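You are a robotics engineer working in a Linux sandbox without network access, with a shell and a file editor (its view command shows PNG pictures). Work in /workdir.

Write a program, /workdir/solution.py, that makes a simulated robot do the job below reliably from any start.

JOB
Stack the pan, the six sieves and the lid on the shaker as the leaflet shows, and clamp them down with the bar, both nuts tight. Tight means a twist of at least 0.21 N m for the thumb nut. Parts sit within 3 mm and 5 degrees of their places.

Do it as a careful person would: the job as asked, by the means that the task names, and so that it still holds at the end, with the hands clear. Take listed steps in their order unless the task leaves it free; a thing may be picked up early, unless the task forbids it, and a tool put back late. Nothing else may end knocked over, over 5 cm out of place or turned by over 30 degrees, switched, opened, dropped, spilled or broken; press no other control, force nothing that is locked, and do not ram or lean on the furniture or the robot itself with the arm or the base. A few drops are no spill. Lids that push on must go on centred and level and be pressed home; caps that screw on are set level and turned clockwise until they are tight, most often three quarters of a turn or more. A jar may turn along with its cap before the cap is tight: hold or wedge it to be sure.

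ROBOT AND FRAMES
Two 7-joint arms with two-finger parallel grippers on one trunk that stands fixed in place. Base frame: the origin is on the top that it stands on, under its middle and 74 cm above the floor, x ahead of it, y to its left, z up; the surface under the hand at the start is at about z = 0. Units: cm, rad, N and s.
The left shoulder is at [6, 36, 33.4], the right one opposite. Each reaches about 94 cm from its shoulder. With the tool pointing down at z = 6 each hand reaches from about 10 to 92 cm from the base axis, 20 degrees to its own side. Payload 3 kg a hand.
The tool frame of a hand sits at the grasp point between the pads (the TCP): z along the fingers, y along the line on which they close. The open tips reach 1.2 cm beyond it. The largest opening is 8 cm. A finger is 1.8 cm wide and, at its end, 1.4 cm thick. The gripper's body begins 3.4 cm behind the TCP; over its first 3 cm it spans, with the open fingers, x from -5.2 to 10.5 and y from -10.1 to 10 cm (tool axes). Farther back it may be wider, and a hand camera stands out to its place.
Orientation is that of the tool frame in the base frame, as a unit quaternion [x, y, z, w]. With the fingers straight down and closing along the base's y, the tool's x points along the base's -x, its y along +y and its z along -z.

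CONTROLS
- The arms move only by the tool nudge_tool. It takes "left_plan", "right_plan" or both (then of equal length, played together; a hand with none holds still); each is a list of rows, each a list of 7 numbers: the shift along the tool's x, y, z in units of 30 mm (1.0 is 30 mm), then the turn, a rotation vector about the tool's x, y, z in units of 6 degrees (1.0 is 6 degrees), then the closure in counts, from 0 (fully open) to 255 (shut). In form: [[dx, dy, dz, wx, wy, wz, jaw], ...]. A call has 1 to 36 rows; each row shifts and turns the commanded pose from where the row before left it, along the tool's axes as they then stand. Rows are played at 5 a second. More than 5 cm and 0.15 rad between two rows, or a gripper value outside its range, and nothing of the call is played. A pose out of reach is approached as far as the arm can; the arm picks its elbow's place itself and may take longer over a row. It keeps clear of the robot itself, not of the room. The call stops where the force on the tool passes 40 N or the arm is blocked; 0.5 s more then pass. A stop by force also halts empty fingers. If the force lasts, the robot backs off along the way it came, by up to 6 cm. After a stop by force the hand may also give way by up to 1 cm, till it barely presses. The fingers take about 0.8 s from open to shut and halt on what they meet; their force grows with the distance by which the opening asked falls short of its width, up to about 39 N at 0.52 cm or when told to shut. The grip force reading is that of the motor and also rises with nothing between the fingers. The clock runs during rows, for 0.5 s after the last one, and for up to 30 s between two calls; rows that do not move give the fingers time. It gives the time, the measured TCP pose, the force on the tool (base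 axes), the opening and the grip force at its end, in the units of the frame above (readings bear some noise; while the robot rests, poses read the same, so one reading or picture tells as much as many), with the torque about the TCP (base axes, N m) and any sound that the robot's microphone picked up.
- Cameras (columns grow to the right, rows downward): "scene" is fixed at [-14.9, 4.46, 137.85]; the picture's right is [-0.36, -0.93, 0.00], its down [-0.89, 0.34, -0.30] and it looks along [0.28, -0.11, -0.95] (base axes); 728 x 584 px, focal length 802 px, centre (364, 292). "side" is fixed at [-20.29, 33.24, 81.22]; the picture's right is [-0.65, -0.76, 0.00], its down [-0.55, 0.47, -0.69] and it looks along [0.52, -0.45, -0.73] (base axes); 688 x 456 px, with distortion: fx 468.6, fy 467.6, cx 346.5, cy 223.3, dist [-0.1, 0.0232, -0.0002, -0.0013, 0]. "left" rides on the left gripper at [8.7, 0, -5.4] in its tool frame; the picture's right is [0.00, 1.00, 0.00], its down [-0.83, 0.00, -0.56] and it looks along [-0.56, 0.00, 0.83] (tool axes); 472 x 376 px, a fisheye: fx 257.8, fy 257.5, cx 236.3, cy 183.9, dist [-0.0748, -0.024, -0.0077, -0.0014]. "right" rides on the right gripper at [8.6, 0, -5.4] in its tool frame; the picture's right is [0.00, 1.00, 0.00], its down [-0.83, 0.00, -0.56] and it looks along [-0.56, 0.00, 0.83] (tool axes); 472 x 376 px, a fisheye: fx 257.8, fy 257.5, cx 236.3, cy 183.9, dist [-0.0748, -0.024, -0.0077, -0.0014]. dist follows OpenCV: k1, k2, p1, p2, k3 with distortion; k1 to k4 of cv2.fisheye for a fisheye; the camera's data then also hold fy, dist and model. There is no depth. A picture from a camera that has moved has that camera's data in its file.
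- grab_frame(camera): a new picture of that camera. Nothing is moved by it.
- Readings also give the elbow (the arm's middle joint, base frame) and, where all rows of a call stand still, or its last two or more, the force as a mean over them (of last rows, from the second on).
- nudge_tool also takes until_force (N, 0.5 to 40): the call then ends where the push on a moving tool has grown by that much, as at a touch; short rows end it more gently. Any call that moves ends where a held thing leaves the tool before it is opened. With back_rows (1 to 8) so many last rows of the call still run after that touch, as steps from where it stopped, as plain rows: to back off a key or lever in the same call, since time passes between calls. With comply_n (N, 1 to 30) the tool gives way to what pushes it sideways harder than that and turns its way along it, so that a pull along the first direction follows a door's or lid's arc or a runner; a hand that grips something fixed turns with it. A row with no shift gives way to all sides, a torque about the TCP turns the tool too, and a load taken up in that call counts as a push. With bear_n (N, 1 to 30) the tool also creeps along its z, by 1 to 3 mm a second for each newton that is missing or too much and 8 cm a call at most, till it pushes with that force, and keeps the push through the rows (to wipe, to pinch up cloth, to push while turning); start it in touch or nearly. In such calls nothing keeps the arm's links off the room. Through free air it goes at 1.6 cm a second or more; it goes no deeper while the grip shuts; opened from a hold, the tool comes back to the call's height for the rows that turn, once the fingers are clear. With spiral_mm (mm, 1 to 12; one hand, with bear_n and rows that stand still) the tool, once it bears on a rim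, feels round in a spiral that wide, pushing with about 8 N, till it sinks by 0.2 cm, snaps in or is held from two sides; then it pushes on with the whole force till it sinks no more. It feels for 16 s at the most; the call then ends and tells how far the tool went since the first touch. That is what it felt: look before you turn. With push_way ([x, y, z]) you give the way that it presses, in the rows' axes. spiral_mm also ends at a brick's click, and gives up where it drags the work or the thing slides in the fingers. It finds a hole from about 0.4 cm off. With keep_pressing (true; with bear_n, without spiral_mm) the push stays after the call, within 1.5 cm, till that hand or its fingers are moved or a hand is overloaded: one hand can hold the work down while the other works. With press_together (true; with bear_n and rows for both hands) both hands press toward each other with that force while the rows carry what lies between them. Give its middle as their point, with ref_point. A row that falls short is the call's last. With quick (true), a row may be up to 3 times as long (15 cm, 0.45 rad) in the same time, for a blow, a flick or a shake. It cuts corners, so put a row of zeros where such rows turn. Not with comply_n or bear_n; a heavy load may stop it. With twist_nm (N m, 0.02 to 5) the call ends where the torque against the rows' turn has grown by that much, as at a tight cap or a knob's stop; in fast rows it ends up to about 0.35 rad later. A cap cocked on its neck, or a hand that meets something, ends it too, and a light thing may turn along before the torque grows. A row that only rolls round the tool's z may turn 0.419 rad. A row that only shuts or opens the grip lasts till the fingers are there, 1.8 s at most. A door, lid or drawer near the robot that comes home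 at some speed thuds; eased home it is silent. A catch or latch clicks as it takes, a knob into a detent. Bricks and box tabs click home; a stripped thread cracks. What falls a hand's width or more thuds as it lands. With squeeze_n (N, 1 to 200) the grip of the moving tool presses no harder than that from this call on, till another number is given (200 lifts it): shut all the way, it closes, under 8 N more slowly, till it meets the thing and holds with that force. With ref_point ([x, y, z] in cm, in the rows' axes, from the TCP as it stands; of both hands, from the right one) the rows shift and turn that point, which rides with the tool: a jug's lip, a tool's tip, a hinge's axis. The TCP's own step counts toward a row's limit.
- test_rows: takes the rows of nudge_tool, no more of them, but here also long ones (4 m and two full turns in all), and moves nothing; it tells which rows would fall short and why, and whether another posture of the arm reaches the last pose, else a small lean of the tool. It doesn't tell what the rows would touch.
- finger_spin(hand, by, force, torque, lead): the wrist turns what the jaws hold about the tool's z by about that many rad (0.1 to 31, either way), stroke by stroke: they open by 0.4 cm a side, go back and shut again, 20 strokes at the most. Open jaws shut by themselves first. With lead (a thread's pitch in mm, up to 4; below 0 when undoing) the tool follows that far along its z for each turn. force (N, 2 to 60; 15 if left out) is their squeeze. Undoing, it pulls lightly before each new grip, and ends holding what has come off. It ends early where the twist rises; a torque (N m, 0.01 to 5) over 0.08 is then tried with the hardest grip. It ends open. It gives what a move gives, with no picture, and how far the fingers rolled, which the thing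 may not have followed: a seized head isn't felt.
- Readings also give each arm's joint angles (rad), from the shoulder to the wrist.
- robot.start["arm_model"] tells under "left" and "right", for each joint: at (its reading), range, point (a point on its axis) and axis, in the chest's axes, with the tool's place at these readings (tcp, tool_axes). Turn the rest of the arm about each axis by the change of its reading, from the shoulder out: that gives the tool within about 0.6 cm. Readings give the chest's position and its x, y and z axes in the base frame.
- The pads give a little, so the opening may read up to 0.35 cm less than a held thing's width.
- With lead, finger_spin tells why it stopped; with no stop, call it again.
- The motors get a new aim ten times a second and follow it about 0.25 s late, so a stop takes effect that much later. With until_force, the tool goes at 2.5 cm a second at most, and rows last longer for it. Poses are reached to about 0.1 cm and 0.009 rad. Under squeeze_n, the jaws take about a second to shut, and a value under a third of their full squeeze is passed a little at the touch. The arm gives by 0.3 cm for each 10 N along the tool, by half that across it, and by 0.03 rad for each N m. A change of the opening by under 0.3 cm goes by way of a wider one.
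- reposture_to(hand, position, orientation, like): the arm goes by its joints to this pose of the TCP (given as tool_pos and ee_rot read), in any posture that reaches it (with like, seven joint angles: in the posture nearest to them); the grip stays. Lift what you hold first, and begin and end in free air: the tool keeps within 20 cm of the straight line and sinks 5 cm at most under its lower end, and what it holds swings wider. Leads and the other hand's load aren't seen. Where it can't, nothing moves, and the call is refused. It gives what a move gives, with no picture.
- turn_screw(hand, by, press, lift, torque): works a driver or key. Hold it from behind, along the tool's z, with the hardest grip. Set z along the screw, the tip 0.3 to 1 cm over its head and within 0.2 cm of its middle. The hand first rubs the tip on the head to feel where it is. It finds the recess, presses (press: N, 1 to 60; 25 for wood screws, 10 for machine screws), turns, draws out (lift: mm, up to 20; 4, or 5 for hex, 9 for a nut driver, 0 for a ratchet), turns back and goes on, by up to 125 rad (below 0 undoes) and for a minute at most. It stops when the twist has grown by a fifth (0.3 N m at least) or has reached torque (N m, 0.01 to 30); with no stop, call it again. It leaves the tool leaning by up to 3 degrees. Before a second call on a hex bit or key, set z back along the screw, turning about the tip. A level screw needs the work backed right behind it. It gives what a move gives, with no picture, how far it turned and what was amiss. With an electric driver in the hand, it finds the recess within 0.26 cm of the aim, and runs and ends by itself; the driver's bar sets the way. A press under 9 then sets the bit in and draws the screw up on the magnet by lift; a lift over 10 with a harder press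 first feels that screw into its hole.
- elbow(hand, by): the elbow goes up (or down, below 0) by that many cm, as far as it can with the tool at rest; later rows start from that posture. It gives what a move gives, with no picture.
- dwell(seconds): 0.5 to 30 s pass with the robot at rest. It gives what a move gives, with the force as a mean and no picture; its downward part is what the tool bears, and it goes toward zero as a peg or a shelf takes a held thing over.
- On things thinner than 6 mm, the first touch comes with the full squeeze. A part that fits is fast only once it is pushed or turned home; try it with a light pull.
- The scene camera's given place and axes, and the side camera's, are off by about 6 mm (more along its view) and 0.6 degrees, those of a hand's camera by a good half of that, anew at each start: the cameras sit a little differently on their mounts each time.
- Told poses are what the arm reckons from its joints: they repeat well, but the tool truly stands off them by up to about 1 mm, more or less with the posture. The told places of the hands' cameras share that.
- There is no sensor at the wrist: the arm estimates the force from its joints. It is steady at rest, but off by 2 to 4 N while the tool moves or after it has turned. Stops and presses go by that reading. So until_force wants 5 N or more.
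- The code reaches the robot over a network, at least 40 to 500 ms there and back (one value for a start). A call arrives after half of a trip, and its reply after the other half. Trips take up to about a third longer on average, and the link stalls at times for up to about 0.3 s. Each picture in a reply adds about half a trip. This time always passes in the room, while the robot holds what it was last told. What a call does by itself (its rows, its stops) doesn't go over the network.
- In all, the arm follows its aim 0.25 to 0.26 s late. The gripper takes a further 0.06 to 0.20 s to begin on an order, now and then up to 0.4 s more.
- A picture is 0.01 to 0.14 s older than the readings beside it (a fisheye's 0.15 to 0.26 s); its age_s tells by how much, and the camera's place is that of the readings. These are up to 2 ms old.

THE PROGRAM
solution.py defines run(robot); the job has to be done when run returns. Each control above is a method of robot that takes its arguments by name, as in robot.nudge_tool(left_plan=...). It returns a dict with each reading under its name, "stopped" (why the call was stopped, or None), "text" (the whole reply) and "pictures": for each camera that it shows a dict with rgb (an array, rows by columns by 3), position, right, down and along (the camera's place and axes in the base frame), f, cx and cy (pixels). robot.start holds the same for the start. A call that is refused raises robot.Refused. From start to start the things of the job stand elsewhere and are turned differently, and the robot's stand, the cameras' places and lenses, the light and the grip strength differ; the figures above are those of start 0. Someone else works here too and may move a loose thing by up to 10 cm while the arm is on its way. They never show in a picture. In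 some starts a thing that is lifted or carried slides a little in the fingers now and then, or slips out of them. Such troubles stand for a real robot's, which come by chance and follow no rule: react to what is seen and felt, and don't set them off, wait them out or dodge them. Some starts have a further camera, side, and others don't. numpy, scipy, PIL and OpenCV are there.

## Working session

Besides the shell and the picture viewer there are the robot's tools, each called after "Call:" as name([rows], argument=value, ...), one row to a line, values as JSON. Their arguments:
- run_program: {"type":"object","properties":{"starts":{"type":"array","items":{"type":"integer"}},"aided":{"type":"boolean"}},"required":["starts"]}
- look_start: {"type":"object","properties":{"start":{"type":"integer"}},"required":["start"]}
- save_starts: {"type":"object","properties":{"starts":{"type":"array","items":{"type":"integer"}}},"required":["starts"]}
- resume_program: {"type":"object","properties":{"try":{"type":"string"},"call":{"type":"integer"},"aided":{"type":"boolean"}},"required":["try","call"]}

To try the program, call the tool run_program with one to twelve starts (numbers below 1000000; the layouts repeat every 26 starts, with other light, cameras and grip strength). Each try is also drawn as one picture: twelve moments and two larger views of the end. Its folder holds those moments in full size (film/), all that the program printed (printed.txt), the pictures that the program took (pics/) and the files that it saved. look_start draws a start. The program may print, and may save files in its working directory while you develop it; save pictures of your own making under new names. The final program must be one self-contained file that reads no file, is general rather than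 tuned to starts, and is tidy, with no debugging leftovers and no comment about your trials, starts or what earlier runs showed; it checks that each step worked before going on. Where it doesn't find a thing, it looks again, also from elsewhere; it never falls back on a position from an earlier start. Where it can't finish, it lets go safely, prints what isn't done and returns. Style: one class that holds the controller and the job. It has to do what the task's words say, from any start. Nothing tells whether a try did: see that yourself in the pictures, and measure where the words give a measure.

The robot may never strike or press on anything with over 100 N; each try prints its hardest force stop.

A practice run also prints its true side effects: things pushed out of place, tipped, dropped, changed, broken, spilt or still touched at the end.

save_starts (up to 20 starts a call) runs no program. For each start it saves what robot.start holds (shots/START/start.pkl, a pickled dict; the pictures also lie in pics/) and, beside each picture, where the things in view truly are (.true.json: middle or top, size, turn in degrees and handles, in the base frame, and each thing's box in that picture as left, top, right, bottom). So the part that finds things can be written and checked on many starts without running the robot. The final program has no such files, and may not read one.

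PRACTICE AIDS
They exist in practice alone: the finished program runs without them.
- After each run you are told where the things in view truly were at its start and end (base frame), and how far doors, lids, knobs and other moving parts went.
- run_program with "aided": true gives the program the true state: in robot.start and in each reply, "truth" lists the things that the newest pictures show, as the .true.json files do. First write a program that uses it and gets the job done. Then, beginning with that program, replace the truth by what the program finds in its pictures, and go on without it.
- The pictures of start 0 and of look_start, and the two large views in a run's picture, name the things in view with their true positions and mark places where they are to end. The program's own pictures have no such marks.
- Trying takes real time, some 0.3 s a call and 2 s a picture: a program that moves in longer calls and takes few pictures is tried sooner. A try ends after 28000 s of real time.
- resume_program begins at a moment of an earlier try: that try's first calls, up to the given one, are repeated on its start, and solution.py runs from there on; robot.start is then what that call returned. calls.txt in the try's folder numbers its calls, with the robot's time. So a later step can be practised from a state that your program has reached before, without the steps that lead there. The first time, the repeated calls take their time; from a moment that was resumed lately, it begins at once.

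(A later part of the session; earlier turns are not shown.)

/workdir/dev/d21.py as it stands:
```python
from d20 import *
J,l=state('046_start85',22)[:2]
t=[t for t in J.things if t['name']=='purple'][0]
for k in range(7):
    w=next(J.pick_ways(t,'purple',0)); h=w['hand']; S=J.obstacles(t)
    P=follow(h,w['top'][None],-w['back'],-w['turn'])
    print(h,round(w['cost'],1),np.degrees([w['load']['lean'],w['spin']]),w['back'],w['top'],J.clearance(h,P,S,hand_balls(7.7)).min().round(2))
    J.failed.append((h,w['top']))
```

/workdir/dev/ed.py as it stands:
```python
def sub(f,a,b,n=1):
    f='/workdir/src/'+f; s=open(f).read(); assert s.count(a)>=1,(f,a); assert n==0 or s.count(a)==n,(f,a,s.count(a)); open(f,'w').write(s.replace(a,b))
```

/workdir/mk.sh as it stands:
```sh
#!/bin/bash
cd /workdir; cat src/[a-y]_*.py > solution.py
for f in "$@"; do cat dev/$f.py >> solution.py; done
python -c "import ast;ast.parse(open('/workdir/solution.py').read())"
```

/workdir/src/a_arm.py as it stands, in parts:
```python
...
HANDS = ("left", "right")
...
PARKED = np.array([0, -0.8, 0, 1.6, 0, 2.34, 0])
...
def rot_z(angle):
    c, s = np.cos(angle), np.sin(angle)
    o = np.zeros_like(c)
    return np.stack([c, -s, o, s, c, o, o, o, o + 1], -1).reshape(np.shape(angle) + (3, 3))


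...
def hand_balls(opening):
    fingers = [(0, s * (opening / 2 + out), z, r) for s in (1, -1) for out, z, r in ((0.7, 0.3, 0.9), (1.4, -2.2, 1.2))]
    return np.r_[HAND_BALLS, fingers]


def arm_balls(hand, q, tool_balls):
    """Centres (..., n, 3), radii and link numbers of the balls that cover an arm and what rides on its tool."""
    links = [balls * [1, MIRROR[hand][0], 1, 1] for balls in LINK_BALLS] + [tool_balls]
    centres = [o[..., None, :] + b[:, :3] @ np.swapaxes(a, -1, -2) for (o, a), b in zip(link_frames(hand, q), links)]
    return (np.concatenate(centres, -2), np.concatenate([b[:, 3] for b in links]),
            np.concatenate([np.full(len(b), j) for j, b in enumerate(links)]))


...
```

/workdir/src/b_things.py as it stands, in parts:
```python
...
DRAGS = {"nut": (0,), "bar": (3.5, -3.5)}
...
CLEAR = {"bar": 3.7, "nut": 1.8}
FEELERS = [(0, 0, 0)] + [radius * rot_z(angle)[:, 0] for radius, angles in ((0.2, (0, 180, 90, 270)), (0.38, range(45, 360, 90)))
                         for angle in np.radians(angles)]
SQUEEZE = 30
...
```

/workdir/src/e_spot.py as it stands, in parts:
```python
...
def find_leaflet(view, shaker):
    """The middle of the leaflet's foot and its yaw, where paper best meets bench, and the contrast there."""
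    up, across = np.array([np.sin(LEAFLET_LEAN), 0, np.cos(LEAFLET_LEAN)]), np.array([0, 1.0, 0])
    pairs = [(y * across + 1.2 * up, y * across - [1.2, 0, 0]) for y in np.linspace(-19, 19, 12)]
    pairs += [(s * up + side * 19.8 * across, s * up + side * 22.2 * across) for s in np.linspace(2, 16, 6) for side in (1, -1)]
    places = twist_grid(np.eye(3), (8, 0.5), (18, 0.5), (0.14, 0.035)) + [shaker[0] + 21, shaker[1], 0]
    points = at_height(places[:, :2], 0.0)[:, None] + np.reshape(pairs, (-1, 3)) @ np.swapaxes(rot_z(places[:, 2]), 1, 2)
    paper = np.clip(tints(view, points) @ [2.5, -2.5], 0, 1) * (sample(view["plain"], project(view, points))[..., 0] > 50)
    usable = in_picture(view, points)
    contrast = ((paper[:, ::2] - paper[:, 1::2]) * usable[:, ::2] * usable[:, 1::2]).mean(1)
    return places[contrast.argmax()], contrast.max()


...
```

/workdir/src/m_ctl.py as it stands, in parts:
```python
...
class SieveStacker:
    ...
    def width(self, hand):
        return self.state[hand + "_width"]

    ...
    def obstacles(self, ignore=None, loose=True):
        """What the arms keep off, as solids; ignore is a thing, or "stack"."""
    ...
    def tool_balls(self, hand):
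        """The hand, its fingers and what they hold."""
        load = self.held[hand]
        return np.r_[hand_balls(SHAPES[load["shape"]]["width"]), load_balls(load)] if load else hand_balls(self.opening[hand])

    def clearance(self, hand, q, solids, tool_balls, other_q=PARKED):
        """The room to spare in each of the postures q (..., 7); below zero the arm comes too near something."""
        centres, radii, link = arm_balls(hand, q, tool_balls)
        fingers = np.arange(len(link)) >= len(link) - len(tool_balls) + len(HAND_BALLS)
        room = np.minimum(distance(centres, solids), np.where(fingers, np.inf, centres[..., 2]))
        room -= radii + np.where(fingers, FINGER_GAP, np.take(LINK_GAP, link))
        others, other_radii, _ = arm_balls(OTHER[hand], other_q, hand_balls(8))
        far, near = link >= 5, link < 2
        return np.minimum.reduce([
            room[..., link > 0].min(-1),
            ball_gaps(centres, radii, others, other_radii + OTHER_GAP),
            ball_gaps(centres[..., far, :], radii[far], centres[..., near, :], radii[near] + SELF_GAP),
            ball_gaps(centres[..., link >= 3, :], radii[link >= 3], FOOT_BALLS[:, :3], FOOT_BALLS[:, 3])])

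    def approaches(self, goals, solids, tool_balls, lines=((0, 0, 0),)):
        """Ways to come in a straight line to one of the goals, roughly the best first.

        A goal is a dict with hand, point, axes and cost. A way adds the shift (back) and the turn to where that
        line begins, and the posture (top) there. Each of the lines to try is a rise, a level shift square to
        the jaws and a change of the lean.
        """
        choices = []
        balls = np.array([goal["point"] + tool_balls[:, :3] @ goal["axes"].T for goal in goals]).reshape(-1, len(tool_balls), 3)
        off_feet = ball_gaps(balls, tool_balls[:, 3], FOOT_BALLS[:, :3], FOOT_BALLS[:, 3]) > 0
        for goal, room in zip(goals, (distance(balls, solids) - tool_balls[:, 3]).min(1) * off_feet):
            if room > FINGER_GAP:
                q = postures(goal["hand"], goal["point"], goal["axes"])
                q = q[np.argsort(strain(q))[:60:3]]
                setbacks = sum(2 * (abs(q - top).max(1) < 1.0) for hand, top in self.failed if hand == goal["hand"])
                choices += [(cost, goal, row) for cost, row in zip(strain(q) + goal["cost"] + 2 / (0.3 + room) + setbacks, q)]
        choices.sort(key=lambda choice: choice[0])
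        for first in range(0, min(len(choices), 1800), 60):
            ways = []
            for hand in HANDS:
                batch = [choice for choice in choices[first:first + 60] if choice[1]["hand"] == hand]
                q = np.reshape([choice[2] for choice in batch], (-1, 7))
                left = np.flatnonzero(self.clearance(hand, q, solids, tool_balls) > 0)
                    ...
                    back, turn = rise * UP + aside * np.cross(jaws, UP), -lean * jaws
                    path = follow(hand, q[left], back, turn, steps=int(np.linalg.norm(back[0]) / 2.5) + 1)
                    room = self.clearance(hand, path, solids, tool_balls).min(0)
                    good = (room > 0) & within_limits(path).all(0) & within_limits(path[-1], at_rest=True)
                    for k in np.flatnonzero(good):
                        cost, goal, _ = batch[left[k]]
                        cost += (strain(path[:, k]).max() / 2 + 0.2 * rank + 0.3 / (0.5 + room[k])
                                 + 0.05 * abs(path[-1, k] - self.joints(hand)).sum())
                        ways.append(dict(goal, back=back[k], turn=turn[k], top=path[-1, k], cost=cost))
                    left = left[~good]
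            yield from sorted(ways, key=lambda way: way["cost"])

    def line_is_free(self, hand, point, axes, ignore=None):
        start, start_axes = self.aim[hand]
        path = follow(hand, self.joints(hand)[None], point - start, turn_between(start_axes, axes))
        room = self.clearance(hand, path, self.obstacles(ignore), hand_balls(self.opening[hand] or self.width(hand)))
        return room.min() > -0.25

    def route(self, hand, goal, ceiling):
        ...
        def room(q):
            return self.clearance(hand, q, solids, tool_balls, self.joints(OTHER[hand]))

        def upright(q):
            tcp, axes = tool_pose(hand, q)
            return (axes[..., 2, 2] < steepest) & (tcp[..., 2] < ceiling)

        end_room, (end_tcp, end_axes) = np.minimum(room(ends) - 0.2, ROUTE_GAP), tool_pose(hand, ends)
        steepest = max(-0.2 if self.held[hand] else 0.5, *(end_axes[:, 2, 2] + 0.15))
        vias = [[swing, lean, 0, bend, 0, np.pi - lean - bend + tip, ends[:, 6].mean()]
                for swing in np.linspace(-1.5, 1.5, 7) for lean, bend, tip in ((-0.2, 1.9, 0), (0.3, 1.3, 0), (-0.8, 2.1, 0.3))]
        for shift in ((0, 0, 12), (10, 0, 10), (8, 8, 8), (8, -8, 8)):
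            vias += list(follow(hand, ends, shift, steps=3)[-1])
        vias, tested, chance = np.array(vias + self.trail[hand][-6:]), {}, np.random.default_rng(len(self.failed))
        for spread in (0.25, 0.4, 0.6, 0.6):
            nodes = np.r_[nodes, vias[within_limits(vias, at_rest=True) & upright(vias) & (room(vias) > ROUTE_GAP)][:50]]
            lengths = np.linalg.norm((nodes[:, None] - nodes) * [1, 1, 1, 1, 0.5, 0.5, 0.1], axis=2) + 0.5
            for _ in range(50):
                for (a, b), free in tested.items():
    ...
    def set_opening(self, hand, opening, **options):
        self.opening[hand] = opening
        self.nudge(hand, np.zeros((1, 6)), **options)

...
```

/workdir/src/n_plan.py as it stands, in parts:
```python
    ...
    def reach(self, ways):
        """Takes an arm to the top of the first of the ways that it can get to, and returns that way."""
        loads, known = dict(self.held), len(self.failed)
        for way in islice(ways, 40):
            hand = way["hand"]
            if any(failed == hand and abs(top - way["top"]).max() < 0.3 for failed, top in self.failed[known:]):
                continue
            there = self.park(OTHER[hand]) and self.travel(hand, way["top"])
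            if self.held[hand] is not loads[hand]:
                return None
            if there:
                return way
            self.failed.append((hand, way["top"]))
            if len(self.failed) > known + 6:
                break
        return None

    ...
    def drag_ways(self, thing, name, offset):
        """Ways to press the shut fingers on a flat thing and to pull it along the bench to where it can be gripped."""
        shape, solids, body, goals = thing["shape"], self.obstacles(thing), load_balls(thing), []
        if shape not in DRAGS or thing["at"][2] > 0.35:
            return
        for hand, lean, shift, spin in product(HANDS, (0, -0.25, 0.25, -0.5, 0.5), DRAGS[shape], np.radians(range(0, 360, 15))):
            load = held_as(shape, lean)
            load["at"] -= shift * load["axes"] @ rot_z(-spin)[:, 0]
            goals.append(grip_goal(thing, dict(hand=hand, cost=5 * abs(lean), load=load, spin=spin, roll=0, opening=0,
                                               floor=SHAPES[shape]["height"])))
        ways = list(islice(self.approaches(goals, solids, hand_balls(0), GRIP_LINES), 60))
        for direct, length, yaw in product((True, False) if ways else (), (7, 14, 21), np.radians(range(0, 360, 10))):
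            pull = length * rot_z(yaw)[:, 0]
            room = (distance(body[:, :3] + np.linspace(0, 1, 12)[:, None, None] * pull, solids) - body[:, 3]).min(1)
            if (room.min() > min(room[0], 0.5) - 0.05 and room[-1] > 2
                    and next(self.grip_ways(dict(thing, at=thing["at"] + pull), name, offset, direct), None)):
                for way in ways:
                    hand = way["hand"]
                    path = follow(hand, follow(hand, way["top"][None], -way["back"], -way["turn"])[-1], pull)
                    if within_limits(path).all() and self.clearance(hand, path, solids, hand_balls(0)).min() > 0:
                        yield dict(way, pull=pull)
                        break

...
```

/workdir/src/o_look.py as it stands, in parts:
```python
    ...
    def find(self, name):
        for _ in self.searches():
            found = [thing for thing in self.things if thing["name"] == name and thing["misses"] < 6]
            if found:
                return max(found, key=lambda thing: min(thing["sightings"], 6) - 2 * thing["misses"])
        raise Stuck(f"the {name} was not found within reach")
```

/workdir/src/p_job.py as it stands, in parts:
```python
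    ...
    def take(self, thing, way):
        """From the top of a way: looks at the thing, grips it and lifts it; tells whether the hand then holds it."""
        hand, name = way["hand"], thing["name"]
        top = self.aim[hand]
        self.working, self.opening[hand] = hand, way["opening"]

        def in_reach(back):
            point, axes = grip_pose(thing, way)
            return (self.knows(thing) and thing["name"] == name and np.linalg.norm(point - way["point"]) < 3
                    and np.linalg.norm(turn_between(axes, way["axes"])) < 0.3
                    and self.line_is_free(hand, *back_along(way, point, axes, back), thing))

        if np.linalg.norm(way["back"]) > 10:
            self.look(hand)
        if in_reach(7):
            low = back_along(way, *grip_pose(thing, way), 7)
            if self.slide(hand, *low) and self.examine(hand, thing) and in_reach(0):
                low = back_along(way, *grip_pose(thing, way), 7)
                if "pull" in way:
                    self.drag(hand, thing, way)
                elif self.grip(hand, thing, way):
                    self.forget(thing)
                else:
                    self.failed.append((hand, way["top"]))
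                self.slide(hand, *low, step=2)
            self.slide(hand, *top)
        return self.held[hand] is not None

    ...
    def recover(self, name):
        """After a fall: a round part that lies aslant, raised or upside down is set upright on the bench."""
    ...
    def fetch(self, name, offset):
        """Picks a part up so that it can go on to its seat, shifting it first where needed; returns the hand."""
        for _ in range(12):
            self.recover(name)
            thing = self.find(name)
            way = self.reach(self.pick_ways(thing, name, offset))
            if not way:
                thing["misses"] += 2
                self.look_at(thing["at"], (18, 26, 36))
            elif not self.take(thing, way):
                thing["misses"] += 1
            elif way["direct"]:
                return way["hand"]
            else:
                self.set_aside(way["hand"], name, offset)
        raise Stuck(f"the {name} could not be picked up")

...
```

View /workdir/v/a.png

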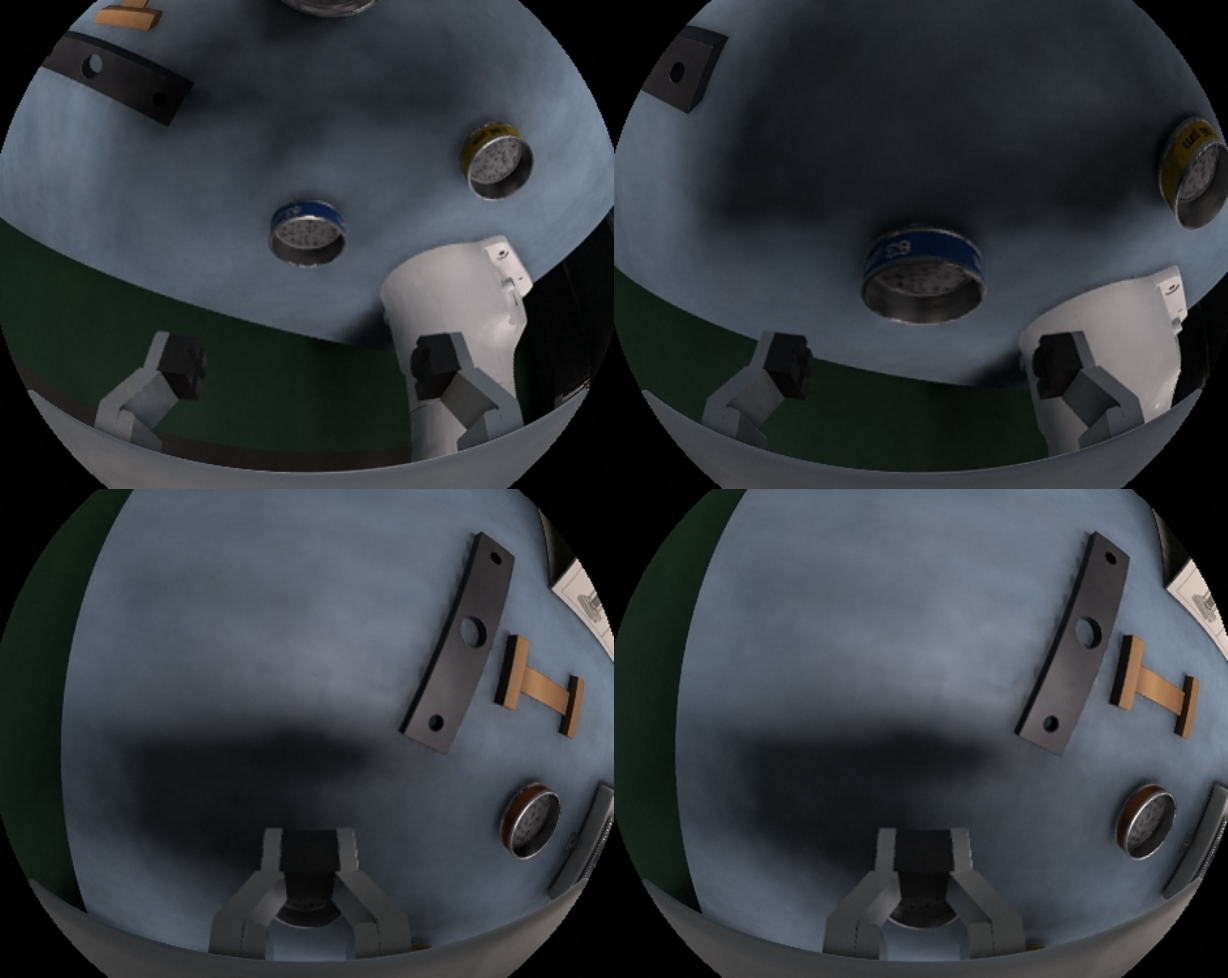

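```bash
cd /workdir/dev; python - <<'E'
from ed import sub
sub('m_ctl.py','''other_q=PARKED):
        """The room to spare in each of the postures q (..., 7); below zero the arm comes too near something."""
        centres, radii, link = arm_balls(hand, q, tool_balls)
''','''other_q=PARKED, slack=0.0):
        """The room to spare in each of the postures q (..., 7); below zero the arm comes too near something.

        The links behind the wrist may use up slack of their gaps.
        """
        centres, radii, link = arm_balls(hand, q, tool_balls)
        radii = radii - slack * (link < 5)
''')
sub('m_ctl.py','''        line begins, and the posture (top) there. Each of the lines to try is a rise, a level shift square to
        the jaws and a change of the lean.''','''        line begins, the posture there (top) and that at the goal (end). Each of the lines to try is a rise, a level
        shift square to the jaws and a change of the lean.''')
sub('m_ctl.py','''sum(2 * (abs(q - top).max(1) < 1.0) for hand, top in self.failed if hand == goal["hand"])''','''sum(2 * (abs(q - way["end"]).max(1) < 1.0) for way in self.failed if way["hand"] == goal["hand"])''')
sub('m_ctl.py','top=path[-1, k], cost=cost))','top=path[-1, k], end=path[0, k], cost=cost))')
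sub('m_ctl.py','''        room = self.clearance(hand, path, self.obstacles(ignore), hand_balls(self.opening[hand] or self.width(hand)))
        return room.min() > -0.25''','''        balls = hand_balls(self.opening[hand] or self.width(hand))
        return self.clearance(hand, path, self.obstacles(ignore), balls, slack=0.6).min() > -0.25''')
sub('m_ctl.py','''        balls = np.array([goal["point"] + tool_balls[:, :3] @ goal["axes"].T for goal in goals]).reshape(-1, len(tool_balls), 3)
''','''        balls = np.reshape([goal["point"] + tool_balls[:, :3] @ goal["axes"].T for goal in goals], (-1, len(tool_balls), 3))
''')
sub('m_ctl.py','''        vias = [[swing, lean, 0, bend, 0, np.pi - lean - bend + tip, ends[:, 6].mean()]
                for swing in np.linspace(-1.5, 1.5, 7) for lean, bend, tip in ((-0.2, 1.9, 0), (0.3, 1.3, 0), (-0.8, 2.1, 0.3))]''','''        vias = [[swing, lean, 0, bend, 0, np.pi - lean - bend + tip, ends[:, 6].mean()] for swing in np.linspace(-1.5, 1.5, 7)
                for lean, bend, tip in ((-0.2, 1.9, 0), (0.3, 1.3, 0), (-0.8, 2.1, 0.3))]''')
sub('n_plan.py','''any(failed == hand and abs(top - way["top"]).max() < 0.3 for failed, top in self.failed[known:])''','''any(old["hand"] == hand and abs(old["top"] - way["top"]).max() < 0.3 for old in self.failed[known:])''')
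sub('n_plan.py','self.failed.append((hand, way["top"]))','self.failed.append(way)')
sub('n_plan.py','''        for hand, lean, shift, spin in product(HANDS, (0, -0.25, 0.25, -0.5, 0.5), DRAGS[shape], np.radians(range(0, 360, 15))):
''','''        spins = np.radians(range(0, 360, 15))
        for hand, lean, shift, spin in product(HANDS, (0, -0.25, 0.25, -0.5, 0.5), DRAGS[shape], spins):
''')
s=open('/workdir/src/p_job.py').read().replace('self.failed.append((hand, way["top"]))','self.failed.append(way)'); open('/workdir/src/p_job.py','w').write(s)
sub('p_job.py','''        top = self.aim[hand]
        self.working, self.opening[hand] = hand, way["opening"]
''','''        top, self.working = self.aim[hand], hand
        self.set_opening(hand, way["opening"])
''')
sub('p_job.py','''        for _ in range(12):
            self.recover(name)''','''        misses = 0
        for _ in range(16):
            self.recover(name)''')
sub('p_job.py','''                thing["misses"] += 1
            elif''','''                thing["misses"] += 1
                misses += 1
                if misses > 1:
                    self.failed.append(way)
            elif''')
sub('o_look.py','thing["misses"] < 6]','thing["misses"] < 9]')
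sub('b_things.py','''FEELERS = [(0, 0, 0)] + [radius * rot_z(angle)[:, 0] for radius, angles in ((0.2, (0, 180, 90, 270)), (0.38, range(45, 360, 90)))
                         for angle in np.radians(angles)]''','''FEELERS = np.r_[np.zeros((1, 3)), 0.2 * rot_z(np.radians([0, 180, 90, 270]))[:, :, 0],
                0.38 * rot_z(np.radians([45, 135, 225, 315]))[:, :, 0]]''')
sub('e_spot.py','''    pairs += [(s * up + side * 19.8 * across, s * up + side * 22.2 * across) for s in np.linspace(2, 16, 6) for side in (1, -1)]''','''    pairs += [(s * up + 19.8 * side, s * up + 22.2 * side) for s in np.linspace(2, 16, 6) for side in (across, -across)]''')
E
sed -i "s/J.failed.append((h,w\['top'\]))/J.failed.append(w)/; s/hand_balls(7.7)).min/hand_balls(7.7),slack=.6).min/" d21.py; python d21.py; grep -n "failed" ../src/*.py *.py | cut -c1-140
```

```text
right 3.3 [-15. 330.] [ 8.66 -5.   14.  ] [1.35 0.08 0.06 2.49 0.49 0.53 1.51] 0.14
right 3.9 [ 15. 150.] [ 8.66 -5.   14.  ] [ 1.28  0.08  0.13  2.49  0.48  0.52 -1.63] 0.14
right 4.4 [ 15. 130.] [ 6.43 -7.66 14.  ] [-0.19  0.49  1.48  2.62 -0.7   0.41 -0.39] 0.04
right 4.6 [-15. 300.] [ 5.   -8.66 14.  ] [-0.23  0.42  1.54  2.68 -0.73  0.34 -3.28] 0.27
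right 5.7 [-22. 250.] [0. 0. 8.] [ 1.14  0.37  0.36  2.36 -1.32  0.22 -1.64] 0.68
left 4.9 [-37. 280.] [ 0.  0. 28.] [ 1.25 -0.7   0.29  2.74  0.2   1.73 -0.01] 0.61
left 7.1 [  0. 110.] [ 3.08 -8.46  9.  ] [ 1.19 -0.15  0.17  2.92 -2.38  0.04 -0.63] 2.18
../src/m_ctl.py:21:        self.failed = []
../src/m_ctl.py:91:                setbacks = sum(2 * (abs(q - way["end"]).max(1) < 1.0) for way in self.failed if way["hand"] == goal["hand
../src/m_ctl.py:143:        vias, tested, chance = np.array(vias + self.trail[hand][-6:]), {}, np.random.default_rng(len(self.failed))
../src/n_plan.py:7:        loads, known = dict(self.held), len(self.failed)
../src/n_plan.py:10:            if any(old["hand"] == hand and abs(old["top"] - way["top"]).max() < 0.3 for old in self.failed[known:]):
../src/n_plan.py:17:            self.failed.append(way)
../src/n_plan.py:18:            if len(self.failed) > known + 6:
../src/p_job.py:63:                    self.failed.append(way)
../src/p_job.py:135:                self.failed.append(way)
../src/p_job.py:157:                    self.failed.append(way)
d21.py:8:    J.failed.append(w)
```

```bash
cd /workdir; ./mk.sh w; rm -rf src_bak3; cp -r src src_bak3
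```

```text
(no output)
```

Call:
run_program(starts=[111,117,119,120,122,123,124,125,126,127,128,129])

```text
start 111: the program ran to its end; ended at 1146 s after 398 calls; force stops 0; side effects: none; picture: runs/047_start111/film.png
truly, at the start (base frame, cm): catch pan middle [17.3, -26.7, 1.4], turned -8.0 degrees; purple sieve middle [3.9, 16.9, 1.3], turned 28.0 degrees; blue sieve middle [45.6, 20.6, 1.3], turned 163.0 degrees; green sieve middle [15.4, 0.7, 1.3], turned 30.0 degrees; yellow sieve middle [29.3, 23.6, 1.3], turned 23.0 degrees; orange sieve middle [17.2, 12.5, 1.3], turned 7.0 degrees; red sieve middle [23.3, -10.7, 1.3], turned 53.0 degrees; sieve lid middle [49.9, -21.1, 1.6], turned 88.0 degrees; clamp bar middle [45.5, 36.0, 1.8], turned 81.0 degrees; thumb nut middle [36.4, -8.7, 0.9], turned 19.0 degrees; thumb nut middle [39.8, -16.6, 0.9], turned 70.0 degrees; leaflet middle [61.9, 6.5, 13.3], turned -90.0 degrees; bar rest middle [43.0, 30.7, 0.7], turned -91.0 degrees; iron powder tin middle [65.0, -38.5, 4.5], turned -96.0 degrees
truly, at the end (base frame, cm): catch pan middle [31.0, 6.5, 6.8], turned 47.0 degrees; purple sieve middle [30.9, 6.4, 8.9], turned 93.0 degrees; blue sieve middle [30.9, 6.5, 10.9], turned -114.0 degrees; green sieve middle [31.0, 6.5, 12.9], turned -67.0 degrees; yellow sieve middle [31.0, 6.5, 14.9], turned 4.0 degrees; orange sieve middle [31.0, 6.5, 16.9], turned 73.0 degrees; red sieve middle [31.1, 6.4, 18.9], turned 72.0 degrees; sieve lid middle [31.0, 6.4, 21.2], turned 24.0 degrees; clamp bar middle [30.9, 6.5, 21.5], turned -90.0 degrees; thumb nut middle [31.0, 0.3, 23.0], turned -28.0 degrees; thumb nut middle [31.0, 12.7, 23.0], turned 84.0 degrees
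LIMIT 46
ASIDE pan 49
ASIDE purple 92
ASIDE yellow 173
DROP 212 nudge [17.15, 12.49, 26.71]
SOUND 212 ['heard: thud']
The sieve slipped out of the right hand.
NOTAKE orange 212; FALLEN ok sieve [17.5 11.7  1.4] tilt 0 0.6 pic 48
FELT 297 4 False [0.15 0.03 0.3 ]
NUT True [20, 19] [0.5]
NUT True [17, 18, 3] [0.5]
The stack is built and clamped.
clock 1145 calls 398 pics 72 cpu 140

start 117: the program ran to its end; ended at 771 s after 418 calls; force stops 0; side effects: none; picture: runs/047_start117/film.png
truly, at the start (base frame, cm): catch pan middle [32.5, -21.0, 1.4], turned 61.0 degrees; purple sieve middle [16.8, 22.0, 1.3], turned 84.0 degrees; blue sieve middle [43.6, 56.2, 1.3], turned -149.0 degrees; green sieve middle [11.3, -6.2, 1.3], turned 84.0 degrees; yellow sieve middle [20.3, 58.6, 1.3], turned -7.0 degrees; orange sieve middle [30.5, 42.1, 1.3], turned -24.0 degrees; red sieve middle [14.5, 10.1, 1.3], turned -126.0 degrees; sieve lid middle [27.4, -5.7, 1.6], turned 50.0 degrees; clamp bar middle [48.4, 35.4, 0.6], turned -89.0 degrees; thumb nut middle [48.8, -17.4, 0.9], turned -132.0 degrees; thumb nut middle [21.9, -15.2, 0.9], turned 49.0 degrees; leaflet middle [62.0, 14.3, 13.3], turned -91.0 degrees; bar rest middle [43.0, 40.0, 0.7], turned -90.0 degrees
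truly, at the end (base frame, cm): catch pan middle [31.0, 16.5, 6.8], turned 68.0 degrees; purple sieve middle [31.0, 16.5, 8.9], turned 134.0 degrees; blue sieve middle [30.9, 16.5, 10.9], turned 72.0 degrees; green sieve middle [30.9, 16.4, 12.9], turned -151.0 degrees; yellow sieve middle [30.9, 16.3, 14.9], turned -166.0 degrees; orange sieve middle [31.0, 16.3, 16.9], turned -48.0 degrees; red sieve middle [31.0, 16.3, 18.9], turned -73.0 degrees; sieve lid middle [31.0, 16.4, 21.2], turned 60.0 degrees; clamp bar middle [48.2, 38.1, 1.6], turned -90.0 degrees; thumb nut middle [48.8, -17.4, 0.9], turned -132.0 degrees; thumb nut middle [21.9, -15.2, 0.9], turned 49.0 degrees
FELT 65 4 True [-0.01  0.17  0.11]
DROP 83 nudge [21.73, 21.21, 7.08]
The sieve slipped out of the right hand.
NOTAKE purple 84; FALLEN ok pan [20.7 21.1  1.3] tilt 1 0.64 pic 23
DROP 267 nudge [48.31, 40.11, 26.26]
The bar slipped out of the left hand.
NOTAKE bar 267; NOTAKE bar 275; NOTAKE bar 282; NOTAKE bar 293; NOTAKE bar 304; NOTAKE bar 314; NOTAKE bar 325; NOTAKE bar 333; NOTAKE bar 345; NOTAKE bar 356; NOTAKE bar 366; NOTAKE bar 376; NOTAKE bar 386; NOTAKE bar 396; NOTAKE bar 404; NOTAKE bar 416; Stopped: the bar could not be picked up. Not done: bar, nut, nut.
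clock 771 calls 418 pics 122 cpu 244

start 119: the program ran to its end; ended at 259 s after 94 calls; force stops 0; side effects: none; picture: runs/047_start119/film.png
truly, at the start (base frame, cm): catch pan middle [37.8, 15.9, 1.4], turned 64.0 degrees; purple sieve middle [15.1, 48.6, 1.3], turned 119.0 degrees; blue sieve middle [11.6, 73.2, 1.3], turned -28.0 degrees; green sieve middle [55.5, 16.7, 1.3], turned 116.0 degrees; yellow sieve middle [37.0, 80.6, 1.3], turned 127.0 degrees; orange sieve middle [20.5, 59.7, 1.3], turned -154.0 degrees; red sieve middle [26.4, 33.9, 1.3], turned -126.0 degrees; sieve lid middle [15.3, 16.0, 1.6], turned -82.0 degrees; clamp bar middle [34.7, 66.0, 0.6], turned 116.0 degrees; thumb nut middle [44.7, 44.3, 0.9], turned 27.0 degrees; thumb nut middle [42.3, 32.8, 0.9], turned -131.0 degrees; iron powder tin middle [65.0, 1.5, 4.5], turned -96.0 degrees; bronze powder tin middle [66.0, -9.0, 4.5], turned -81.0 degrees
truly, at the end (base frame, cm): catch pan middle [30.9, 46.6, 6.9], turned 64.0 degrees; purple sieve middle [15.1, 48.6, 1.3], turned 119.0 degrees; blue sieve middle [11.6, 73.2, 1.3], turned -28.0 degrees; green sieve middle [55.5, 16.7, 1.3], turned 116.0 degrees; yellow sieve middle [37.0, 80.6, 1.3], turned 127.0 degrees; orange sieve middle [20.5, 59.7, 1.3], turned -154.0 degrees; red sieve middle [26.4, 33.9, 1.3], turned -126.0 degrees; sieve lid middle [15.3, 16.0, 1.6], turned -82.0 degrees; clamp bar middle [34.7, 66.0, 0.6], turned 116.0 degrees; thumb nut middle [44.7, 44.3, 0.9], turned 27.0 degrees; thumb nut middle [42.3, 32.8, 0.9], turned -131.0 degrees
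NOREACH fetch 47
NOREACH fetch 49
NOREACH fetch 51
NOREACH fetch 53
NOREACH fetch 55
Stopped: the purple was not found within reach. Not done: purple, blue, green, yellow, orange, red, lid, bar, nut, nut.
clock 259 calls 94 pics 32 cpu 91

start 120: the program ran to its end; ended at 987 s after 373 calls; force stops 0; side effects: none; picture: runs/047_start120/film.png
truly, at the start (base frame, cm): catch pan middle [15.0, 6.2, 1.4], turned -128.0 degrees; purple sieve middle [29.5, 23.6, 1.3], turned -91.0 degrees; blue sieve middle [13.3, 15.8, 1.3], turned -74.0 degrees; green sieve middle [16.0, -11.0, 1.3], turned 62.0 degrees; yellow sieve middle [44.7, 15.4, 1.3], turned 28.0 degrees; orange sieve middle [18.3, 27.5, 1.3], turned 75.0 degrees; red sieve middle [43.4, -8.8, 1.3], turned 35.0 degrees; sieve lid middle [43.7, -24.7, 1.6], turned 3.0 degrees; clamp bar middle [27.3, 44.3, 0.6], turned 154.0 degrees; thumb nut middle [23.2, -11.5, 0.9], turned 86.0 degrees; thumb nut middle [33.1, -18.1, 0.9], turned 146.0 degrees; leaflet middle [61.1, 11.8, 13.3], turned -88.0 degrees; bar rest middle [43.0, 30.0, 0.7], turned -90.0 degrees
truly, at the end (base frame, cm): catch pan middle [31.1, 6.5, 6.8], turned 120.0 degrees; purple sieve middle [31.1, 6.5, 8.9], turned -101.0 degrees; blue sieve middle [31.0, 6.5, 10.9], turned -140.0 degrees; green sieve middle [31.0, 6.4, 12.9], turned -173.0 degrees; yellow sieve middle [31.0, 6.4, 14.9], turned -12.0 degrees; orange sieve middle [30.9, 6.5, 16.9], turned -22.0 degrees; red sieve middle [31.0, 6.5, 18.9], turned 89.0 degrees; sieve lid middle [31.0, 6.5, 21.2], turned 42.0 degrees; clamp bar middle [31.0, 6.4, 21.5], turned 90.0 degrees; thumb nut middle [31.0, 0.3, 23.0], turned 62.0 degrees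; thumb nut middle [31.0, 12.7, 23.0], turned 140.0 degrees
ASIDE purple 72
ASIDE orange 179
NUT True [20, 20, 11] [0.4]
FELT 343 2 True [0.12 0.03 0.01]
NUT True [19, 18] [0.4]
The stack is built and clamped.
clock 987 calls 373 pics 63 cpu 114

start 122: the program ran to its end; ended at 981 s after 385 calls; force stops 1, the hardest at 40 N; side effects: none; picture: runs/047_start122/film.png
truly, at the start (base frame, cm): catch pan middle [21.3, -1.7, 1.4], turned -115.0 degrees; purple sieve middle [29.3, 35.8, 1.3], turned -97.0 degrees; blue sieve middle [16.4, 19.5, 1.3], turned -149.0 degrees; green sieve middle [20.6, -11.4, 1.3], turned 75.0 degrees; yellow sieve middle [50.8, 49.4, 1.3], turned -85.0 degrees; orange sieve middle [27.3, 50.5, 1.3], turned 129.0 degrees; red sieve middle [35.0, 1.7, 1.3], turned 34.0 degrees; sieve lid middle [37.9, -10.1, 1.6], turned -44.0 degrees; clamp bar middle [43.5, 15.9, 0.6], turned -77.0 degrees; thumb nut middle [48.6, -17.6, 0.9], turned 62.0 degrees; thumb nut middle [25.1, -21.8, 0.9], turned -19.0 degrees; bar rest middle [43.0, 40.0, 0.7], turned -90.0 degrees; leaflet middle [61.2, 16.2, 13.3], turned -86.0 degrees
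truly, at the end (base frame, cm): catch pan middle [31.1, 16.5, 6.8], turned 179.0 degrees; purple sieve middle [31.1, 16.4, 8.9], turned -115.0 degrees; blue sieve middle [31.1, 16.4, 10.9], turned 130.0 degrees; green sieve middle [31.1, 16.4, 12.9], turned 42.0 degrees; yellow sieve middle [31.1, 16.4, 14.9], turned 161.0 degrees; orange sieve middle [31.1, 16.4, 16.9], turned 90.0 degrees; red sieve middle [31.2, 16.4, 18.9], turned -2.0 degrees; sieve lid middle [31.2, 16.5, 21.2], turned -4.0 degrees; clamp bar middle [31.1, 16.5, 21.5], turned -90.0 degrees; thumb nut middle [31.0, 22.7, 23.0], turned 74.0 degrees; thumb nut middle [31.0, 10.3, 23.0], turned 7.0 degrees
ASIDE purple 73
NOTAKE green 133; NOTAKE green 140; FELT 232 3 False [ 0.08 -0.    0.36]
STOP stopped in row 4 (left hand): the force on the tool passed its limit at 40 N (the readings 267 nudge [44.22, 11.52, 2.6]
DRAG bar 269 [43.43 16.01 -0.06] [ -0. -14.   0.] [43.41 14.93 -0.06] lean -0.25
NOTAKE bar 271; ASIDE bar 283
SLID nut 325 [0.01 0.   0.4 ] [-0.  0.  0.]
NUT True [17, 17, 6] [0.5]
NUT True [20, 19] [0.5]
The stack is built and clamped.
clock 981 calls 385 pics 69 cpu 126

start 123: the program ran to its end; ended at 975 s after 370 calls; force stops 0; side effects: none; picture: runs/047_start123/film.png
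truly, at the start (base frame, cm): catch pan middle [22.4, -31.2, 1.4], turned 19.0 degrees; purple sieve middle [43.6, 0.8, 1.3], turned 155.0 degrees; blue sieve middle [20.9, 22.3, 1.3], turned 132.0 degrees; green sieve middle [14.8, -21.2, 1.3], turned -45.0 degrees; yellow sieve middle [28.7, 45.9, 1.3], turned 124.0 degrees; orange sieve middle [30.9, 30.9, 1.3], turned -116.0 degrees; red sieve middle [31.9, -13.8, 1.3], turned -11.0 degrees; sieve lid middle [18.5, 4.6, 1.6], turned 103.0 degrees; clamp bar middle [55.0, 36.3, 0.6], turned -21.0 degrees; thumb nut middle [10.7, -3.0, 0.9], turned -169.0 degrees; thumb nut middle [44.6, -16.2, 0.9], turned 114.0 degrees; leaflet middle [60.2, 3.6, 13.3], turned -88.0 degrees; bar rest middle [43.0, 30.0, 0.7], turned -90.0 degrees
truly, at the end (base frame, cm): catch pan middle [31.0, 6.6, 6.8], turned 90.0 degrees; purple sieve middle [30.9, 6.6, 8.9], turned -165.0 degrees; blue sieve middle [30.9, 6.6, 10.9], turned 21.0 degrees; green sieve middle [31.0, 6.6, 12.9], turned 25.0 degrees; yellow sieve middle [31.0, 6.5, 14.9], turned -95.0 degrees; orange sieve middle [30.9, 6.5, 16.9], turned -77.0 degrees; red sieve middle [30.9, 6.6, 18.9], turned -17.0 degrees; sieve lid middle [30.9, 6.5, 21.2], turned 172.0 degrees; clamp bar middle [31.0, 6.4, 21.5], turned -90.0 degrees; thumb nut middle [31.0, 0.3, 23.0], turned -175.0 degrees; thumb nut middle [31.0, 12.7, 23.0], turned 102.0 degrees
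ASIDE pan 50
ASIDE green 139
NUT True [20, 18] [0.5]
ASIDE nut 323
NUT True [17, 18, 7] [0.5]
The stack is built and clamped.
clock 975 calls 370 pics 66 cpu 116

start 124: the program ran to its end; ended at 932 s after 351 calls; force stops 0; side effects: none; picture: runs/047_start124/film.png
truly, at the start (base frame, cm): catch pan middle [29.2, -34.0, 1.4], turned 120.0 degrees; purple sieve middle [24.7, 38.2, 1.3], turned -124.0 degrees; blue sieve middle [44.5, 12.3, 1.3], turned 77.0 degrees; green sieve middle [16.6, 3.3, 1.3], turned 164.0 degrees; yellow sieve middle [27.8, 26.3, 1.3], turned -180.0 degrees; orange sieve middle [16.0, 16.1, 1.3], turned 148.0 degrees; red sieve middle [25.9, -15.5, 1.3], turned -65.0 degrees; sieve lid middle [35.3, -9.5, 1.6], turned -68.0 degrees; clamp bar middle [40.1, 28.9, 2.0], turned -54.0 degrees; thumb nut middle [45.8, -9.1, 0.9], turned 39.0 degrees; thumb nut middle [39.4, -18.3, 0.9], turned -122.0 degrees; leaflet middle [61.9, 1.6, 13.3], turned -89.0 degrees; bar rest middle [40.1, 28.9, 0.7], turned -54.0 degrees; iron powder tin middle [65.0, -38.5, 4.5], turned -96.0 degrees
truly, at the end (base frame, cm): catch pan middle [31.1, 6.5, 6.8], turned -175.0 degrees; purple sieve middle [31.0, 6.5, 8.9], turned -13.0 degrees; blue sieve middle [31.0, 6.5, 10.9], turned 158.0 degrees; green sieve middle [31.0, 6.4, 12.9], turned 137.0 degrees; yellow sieve middle [31.0, 6.4, 14.9], turned -171.0 degrees; orange sieve middle [31.0, 6.4, 16.9], turned 82.0 degrees; red sieve middle [31.0, 6.5, 18.9], turned -14.0 degrees; sieve lid middle [31.0, 6.6, 21.2], turned -88.0 degrees; clamp bar middle [31.1, 6.6, 21.5], turned -90.0 degrees; thumb nut middle [31.0, 12.7, 23.0], turned 67.0 degrees; thumb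 nut middle [31.0, 0.3, 23.0], turned -142.0 degrees
FELT 67 4 True [-0.11  0.16 -0.02]
ASIDE purple 86
SLID bar 264 [0.05 0.   0.37] [ 0. -2. -0.]
NUT True [17, 17, 5] [0.5]
NUT True [17, 18, 2] [0.5]
The stack is built and clamped.
clock 932 calls 351 pics 60 cpu 105

start 125: the program ran to its end; ended at 967 s after 396 calls; force stops 0; side effects: none; picture: runs/047_start125/film.png
truly, at the start (base frame, cm): catch pan middle [15.6, 22.0, 1.4], turned 100.0 degrees; purple sieve middle [36.9, 43.3, 1.3], turned -175.0 degrees; blue sieve middle [11.4, 58.0, 1.3], turned 20.0 degrees; green sieve middle [30.7, 9.3, 1.3], turned -110.0 degrees; yellow sieve middle [46.4, 36.5, 1.3], turned -93.0 degrees; orange sieve middle [24.5, 42.1, 1.3], turned -38.0 degrees; red sieve middle [46.4, 15.8, 1.3], turned -42.0 degrees; sieve lid middle [32.0, -8.1, 1.6], turned -34.0 degrees; clamp bar middle [43.1, 55.9, 1.8], turned 125.0 degrees; thumb nut middle [32.9, 1.9, 0.9], turned 165.0 degrees; thumb nut middle [46.9, 0.5, 0.9], turned 143.0 degrees; leaflet middle [62.4, 27.2, 13.3], turned -91.0 degrees; iron powder tin middle [65.0, -18.5, 4.5], turned -96.0 degrees; bar rest middle [44.6, 49.7, 0.7], turned -89.0 degrees
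truly, at the end (base frame, cm): catch pan middle [31.0, 26.5, 6.8], turned -84.0 degrees; purple sieve middle [31.0, 26.5, 8.9], turned 124.0 degrees; blue sieve middle [31.0, 26.5, 10.9], turned -56.0 degrees; green sieve middle [31.0, 26.5, 12.9], turned -60.0 degrees; yellow sieve middle [31.0, 26.6, 14.9], turned 57.0 degrees; orange sieve middle [30.9, 26.6, 16.9], turned -169.0 degrees; red sieve middle [30.9, 26.5, 18.9], turned -4.0 degrees; sieve lid middle [31.0, 26.5, 21.1], turned -41.0 degrees; clamp bar middle [31.1, 26.4, 21.5], turned -90.0 degrees; thumb nut middle [31.0, 20.3, 23.0], turned 172.0 degrees; thumb nut middle [31.0, 32.7, 23.0], turned -174.0 degrees
ASIDE pan 40
NOTAKE yellow 149; NOTAKE yellow 152; ASIDE yellow 164
ASIDE orange 206
FELT 330 4 True [-0.11  0.14 -0.01]
NUT True [18, 18, 1] [0.5]
FELT 374 3 True [-0.16  0.15 -0.01]
NUT True [18, 18, 4] [0.5]
The stack is built and clamped.
clock 967 calls 396 pics 67 cpu 121

start 126: the program ran to its end; ended at 1301 s after 537 calls; force stops 0; side effects: none; picture: runs/047_start126/film.png
truly, at the start (base frame, cm): catch pan middle [31.0, 13.0, 1.4], turned -7.0 degrees; purple sieve middle [34.8, 46.4, 1.3], turned -31.0 degrees; blue sieve middle [10.4, 62.3, 1.3], turned 179.0 degrees; green sieve middle [15.6, 21.7, 1.3], turned 66.0 degrees; yellow sieve middle [18.7, 61.7, 1.3], turned -81.0 degrees; orange sieve middle [11.4, 48.6, 1.3], turned -134.0 degrees; red sieve middle [46.0, 4.3, 1.3], turned 17.0 degrees; sieve lid middle [25.9, 1.1, 1.6], turned 144.0 degrees; clamp bar middle [44.7, 66.6, 1.5], turned 46.0 degrees; thumb nut middle [39.1, 33.2, 0.9], turned -77.0 degrees; thumb nut middle [36.8, 26.2, 0.9], turned -52.0 degrees; leaflet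 middle [56.9, 31.5, 13.3], turned -90.0 degrees; iron powder tin middle [60.0, -13.5, 4.5], turned -96.0 degrees
truly, at the end (base frame, cm): catch pan middle [25.9, 31.5, 6.8], turned 8.0 degrees; purple sieve middle [26.0, 31.5, 8.9], turned -163.0 degrees; blue sieve middle [26.0, 31.6, 10.9], turned -100.0 degrees; green sieve middle [26.0, 31.6, 12.9], turned 93.0 degrees; yellow sieve middle [25.9, 31.6, 14.9], turned -126.0 degrees; orange sieve middle [25.8, 31.6, 16.9], turned 170.0 degrees; red sieve middle [25.9, 31.6, 18.9], turned -176.0 degrees; sieve lid middle [26.0, 31.6, 21.2], turned -113.0 degrees; clamp bar middle [26.1, 31.6, 21.5], turned 90.0 degrees; thumb nut middle [26.0, 37.7, 23.0], turned -162.0 degrees; thumb nut middle [26.0, 25.3, 23.0], turned -50.0 degrees
ASIDE purple 70
ASIDE blue 110
DROP 128 nudge [39.77, -8.38, 9.16]
The sieve slipped out of the left hand.
NOTAKE blue 129; FALLEN ok sieve [39.9 -8.3  1.3] tilt 1 0.63 pic 33
NOTAKE green 173; NOTAKE green 179; ASIDE green 192
ASIDE orange 255
DROP 295 nudge [46.02, 4.3, 9.18]
The sieve slipped out of the right hand.
NOTAKE red 296; FALLEN ok sieve [45.8  4.1  1.2] tilt 0 0.67 pic 66
FELT 357 4 False [-0.02 -0.05  0.61]
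UNSEATED lid 361 (array([-0.29, -0.18,  0.26]), 'tilt', np.float64(4.0), 'match', 0.56)
ASIDE bar 387
SLID bar 390 [0.17 0.   0.34] [-0. -0.  0.]
SLID bar 411 [-0.12  0.    0.4 ] [ 0. -6. -0.]
FELT 417 2 True [0.12 0.06 0.09]
ASIDE nut 434
ASIDE nut 451
NUT True [19, 19, 11] [0.5]
NUT True [18, 18, 3] [0.5]
The stack is built and clamped.
clock 1301 calls 537 pics 97 cpu 193

start 127: the program ran to its end; ended at 1002 s after 385 calls; force stops 0; side effects: none; picture: runs/047_start127/film.png
truly, at the start (base frame, cm): catch pan middle [17.3, -8.1, 1.4], turned -43.0 degrees; purple sieve middle [15.0, 5.7, 1.3], turned -48.0 degrees; blue sieve middle [44.6, 4.0, 1.3], turned -18.0 degrees; green sieve middle [39.8, -21.5, 1.3], turned 84.0 degrees; yellow sieve middle [34.4, 25.9, 1.3], turned 86.0 degrees; orange sieve middle [31.7, 16.2, 1.3], turned -30.0 degrees; red sieve middle [20.7, -18.7, 1.3], turned 161.0 degrees; sieve lid middle [36.6, -30.9, 1.6], turned 78.0 degrees; clamp bar middle [43.5, 17.4, 2.0], turned -94.0 degrees; thumb nut middle [22.0, -40.1, 0.9], turned 41.0 degrees; thumb nut middle [42.7, -13.3, 0.9], turned 143.0 degrees; leaflet middle [61.8, -10.9, 13.3], turned -90.0 degrees; bar rest middle [43.5, 17.4, 0.7], turned -94.0 degrees
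truly, at the end (base frame, cm): catch pan middle [31.1, -3.6, 6.8], turned -169.0 degrees; purple sieve middle [31.0, -3.6, 8.9], turned -117.0 degrees; blue sieve middle [30.9, -3.6, 10.9], turned -9.0 degrees; green sieve middle [30.9, -3.6, 12.9], turned 103.0 degrees; yellow sieve middle [30.8, -3.5, 14.9], turned 140.0 degrees; orange sieve middle [30.8, -3.5, 16.9], turned -111.0 degrees; red sieve middle [30.9, -3.4, 18.9], turned -160.0 degrees; sieve lid middle [31.0, -3.5, 21.2], turned 87.0 degrees; clamp bar middle [30.9, -3.5, 21.5], turned -90.0 degrees; thumb nut middle [31.0, -9.7, 23.0], turned -25.0 degrees; thumb nut middle [31.0, 2.7, 23.0], turned -82.0 degrees
NOTAKE green 129; NOTAKE green 132; NUT True [20, 18] [0.5]
ASIDE nut 316
FELT 363 9 True [ 0.21 -0.22 -0.18]
NUT True [19, 19, 16] [0.5]
The stack is built and clamped.
clock 1002 calls 385 pics 67 cpu 120

start 128: the program ran to its end; ended at 1258 s after 443 calls; force stops 0; side effects: none; picture: runs/047_start128/film.png
truly, at the start (base frame, cm): catch pan middle [10.2, -14.3, 1.4], turned -52.0 degrees; purple sieve middle [22.4, 13.5, 1.3], turned -148.0 degrees; blue sieve middle [35.3, 28.2, 1.3], turned -81.0 degrees; green sieve middle [22.5, -28.4, 1.3], turned 80.0 degrees; yellow sieve middle [45.2, -1.5, 1.3], turned 57.0 degrees; orange sieve middle [17.9, -0.6, 1.3], turned -127.0 degrees; red sieve middle [43.7, -37.0, 1.3], turned 20.0 degrees; sieve lid middle [20.1, -14.8, 1.6], turned -8.0 degrees; clamp bar middle [45.3, 15.5, 2.0], turned -82.0 degrees; thumb nut middle [35.1, -32.2, 0.9], turned 47.0 degrees; thumb nut middle [45.2, -11.2, 0.9], turned -48.0 degrees; bar rest middle [45.3, 15.5, 0.7], turned -82.0 degrees; leaflet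 middle [60.7, -14.3, 13.3], turned -90.0 degrees; iron powder tin middle [65.0, -53.5, 4.5], turned -96.0 degrees
truly, at the end (base frame, cm): catch pan middle [31.1, -8.5, 6.8], turned -86.0 degrees; purple sieve middle [31.1, -8.5, 8.9], turned -169.0 degrees; blue sieve middle [31.2, -8.5, 10.9], turned -111.0 degrees; green sieve middle [31.1, -8.5, 12.9], turned 114.0 degrees; yellow sieve middle [31.1, -8.4, 14.9], turned 18.0 degrees; orange sieve middle [31.1, -8.4, 16.9], turned -133.0 degrees; red sieve middle [31.0, -8.4, 18.9], turned -35.0 degrees; sieve lid middle [31.1, -8.4, 21.1], turned -62.0 degrees; clamp bar middle [31.1, -8.5, 21.5], turned -90.0 degrees; thumb nut middle [31.0, -2.3, 23.0], turned 11.0 degrees; thumb nut middle [31.0, -14.7, 23.0], turned 52.0 degrees
ASIDE pan 52
NOTAKE purple 95; NOTAKE purple 98; ASIDE nut 293
NUT True [19, 19, 3] [0.5]
DROP 351 repos [43.03, 11.53, 27.53]
SOUND 351 ['heard: thud', 'stopped (left hand): the held thing left the tool; the commanded pose is now the measured one']
The nut slipped out of the left hand.
NOREACH seat 351
FALLEN WRONG upturned nut [35.  11.3  0.8] tilt 1 0.68 pic 69
ASIDE nut 379
FALLEN ok nut [29.  15.6  0.9] tilt 1 0.78 pic 74
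SLID nut 416 [-0.02  0.    0.41] [-0. -2.  0.]
NUT True [19, 20, 4] [0.5]
The stack is built and clamped.
clock 1258 calls 443 pics 78 cpu 167

start 129: the program ran to its end; ended at 1106 s after 386 calls; force stops 0; side effects: none; picture: runs/047_start129/film.png
truly, at the start (base frame, cm): catch pan middle [21.0, -12.7, 1.4], turned -78.0 degrees; purple sieve middle [39.2, -0.9, 1.3], turned 169.0 degrees; blue sieve middle [10.8, 15.2, 1.3], turned 160.0 degrees; green sieve middle [13.4, -25.1, 1.3], turned -16.0 degrees; yellow sieve middle [21.7, 19.7, 1.3], turned -51.0 degrees; orange sieve middle [11.8, -1.5, 1.3], turned -146.0 degrees; red sieve middle [40.3, -37.0, 1.3], turned 143.0 degrees; sieve lid middle [36.1, -10.3, 1.6], turned 51.0 degrees; clamp bar middle [28.3, 41.7, 1.4], turned -88.0 degrees; thumb nut middle [21.4, -32.9, 0.9], turned -103.0 degrees; thumb nut middle [22.3, -20.2, 0.9], turned -125.0 degrees; leaflet middle [56.5, 3.3, 13.3], turned -90.0 degrees; iron powder tin middle [60.0, -43.5, 4.5], turned -96.0 degrees
truly, at the end (base frame, cm): catch pan middle [25.9, 1.5, 6.8], turned -58.0 degrees; purple sieve middle [25.9, 1.5, 8.9], turned -167.0 degrees; blue sieve middle [26.0, 1.5, 10.9], turned 150.0 degrees; green sieve middle [26.0, 1.5, 12.9], turned -5.0 degrees; yellow sieve middle [25.9, 1.5, 14.9], turned -42.0 degrees; orange sieve middle [25.9, 1.5, 16.9], turned -103.0 degrees; red sieve middle [26.0, 1.6, 18.9], turned -103.0 degrees; sieve lid middle [26.0, 1.5, 21.1], turned 72.0 degrees; clamp bar middle [25.9, 1.4, 21.5], turned 90.0 degrees; thumb nut middle [26.0, -4.7, 23.0], turned -45.0 degrees; thumb nut middle [26.0, 7.7, 23.0], turned -161.0 degrees
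NOTAKE green 118; ASIDE green 128
ASIDE orange 196
NUT True [20, 20, 11] [0.5]
ASIDE nut 345
NUT True [19, 19] [0.5]
The stack is built and clamped.
clock 1105 calls 386 pics 68 cpu 125
```

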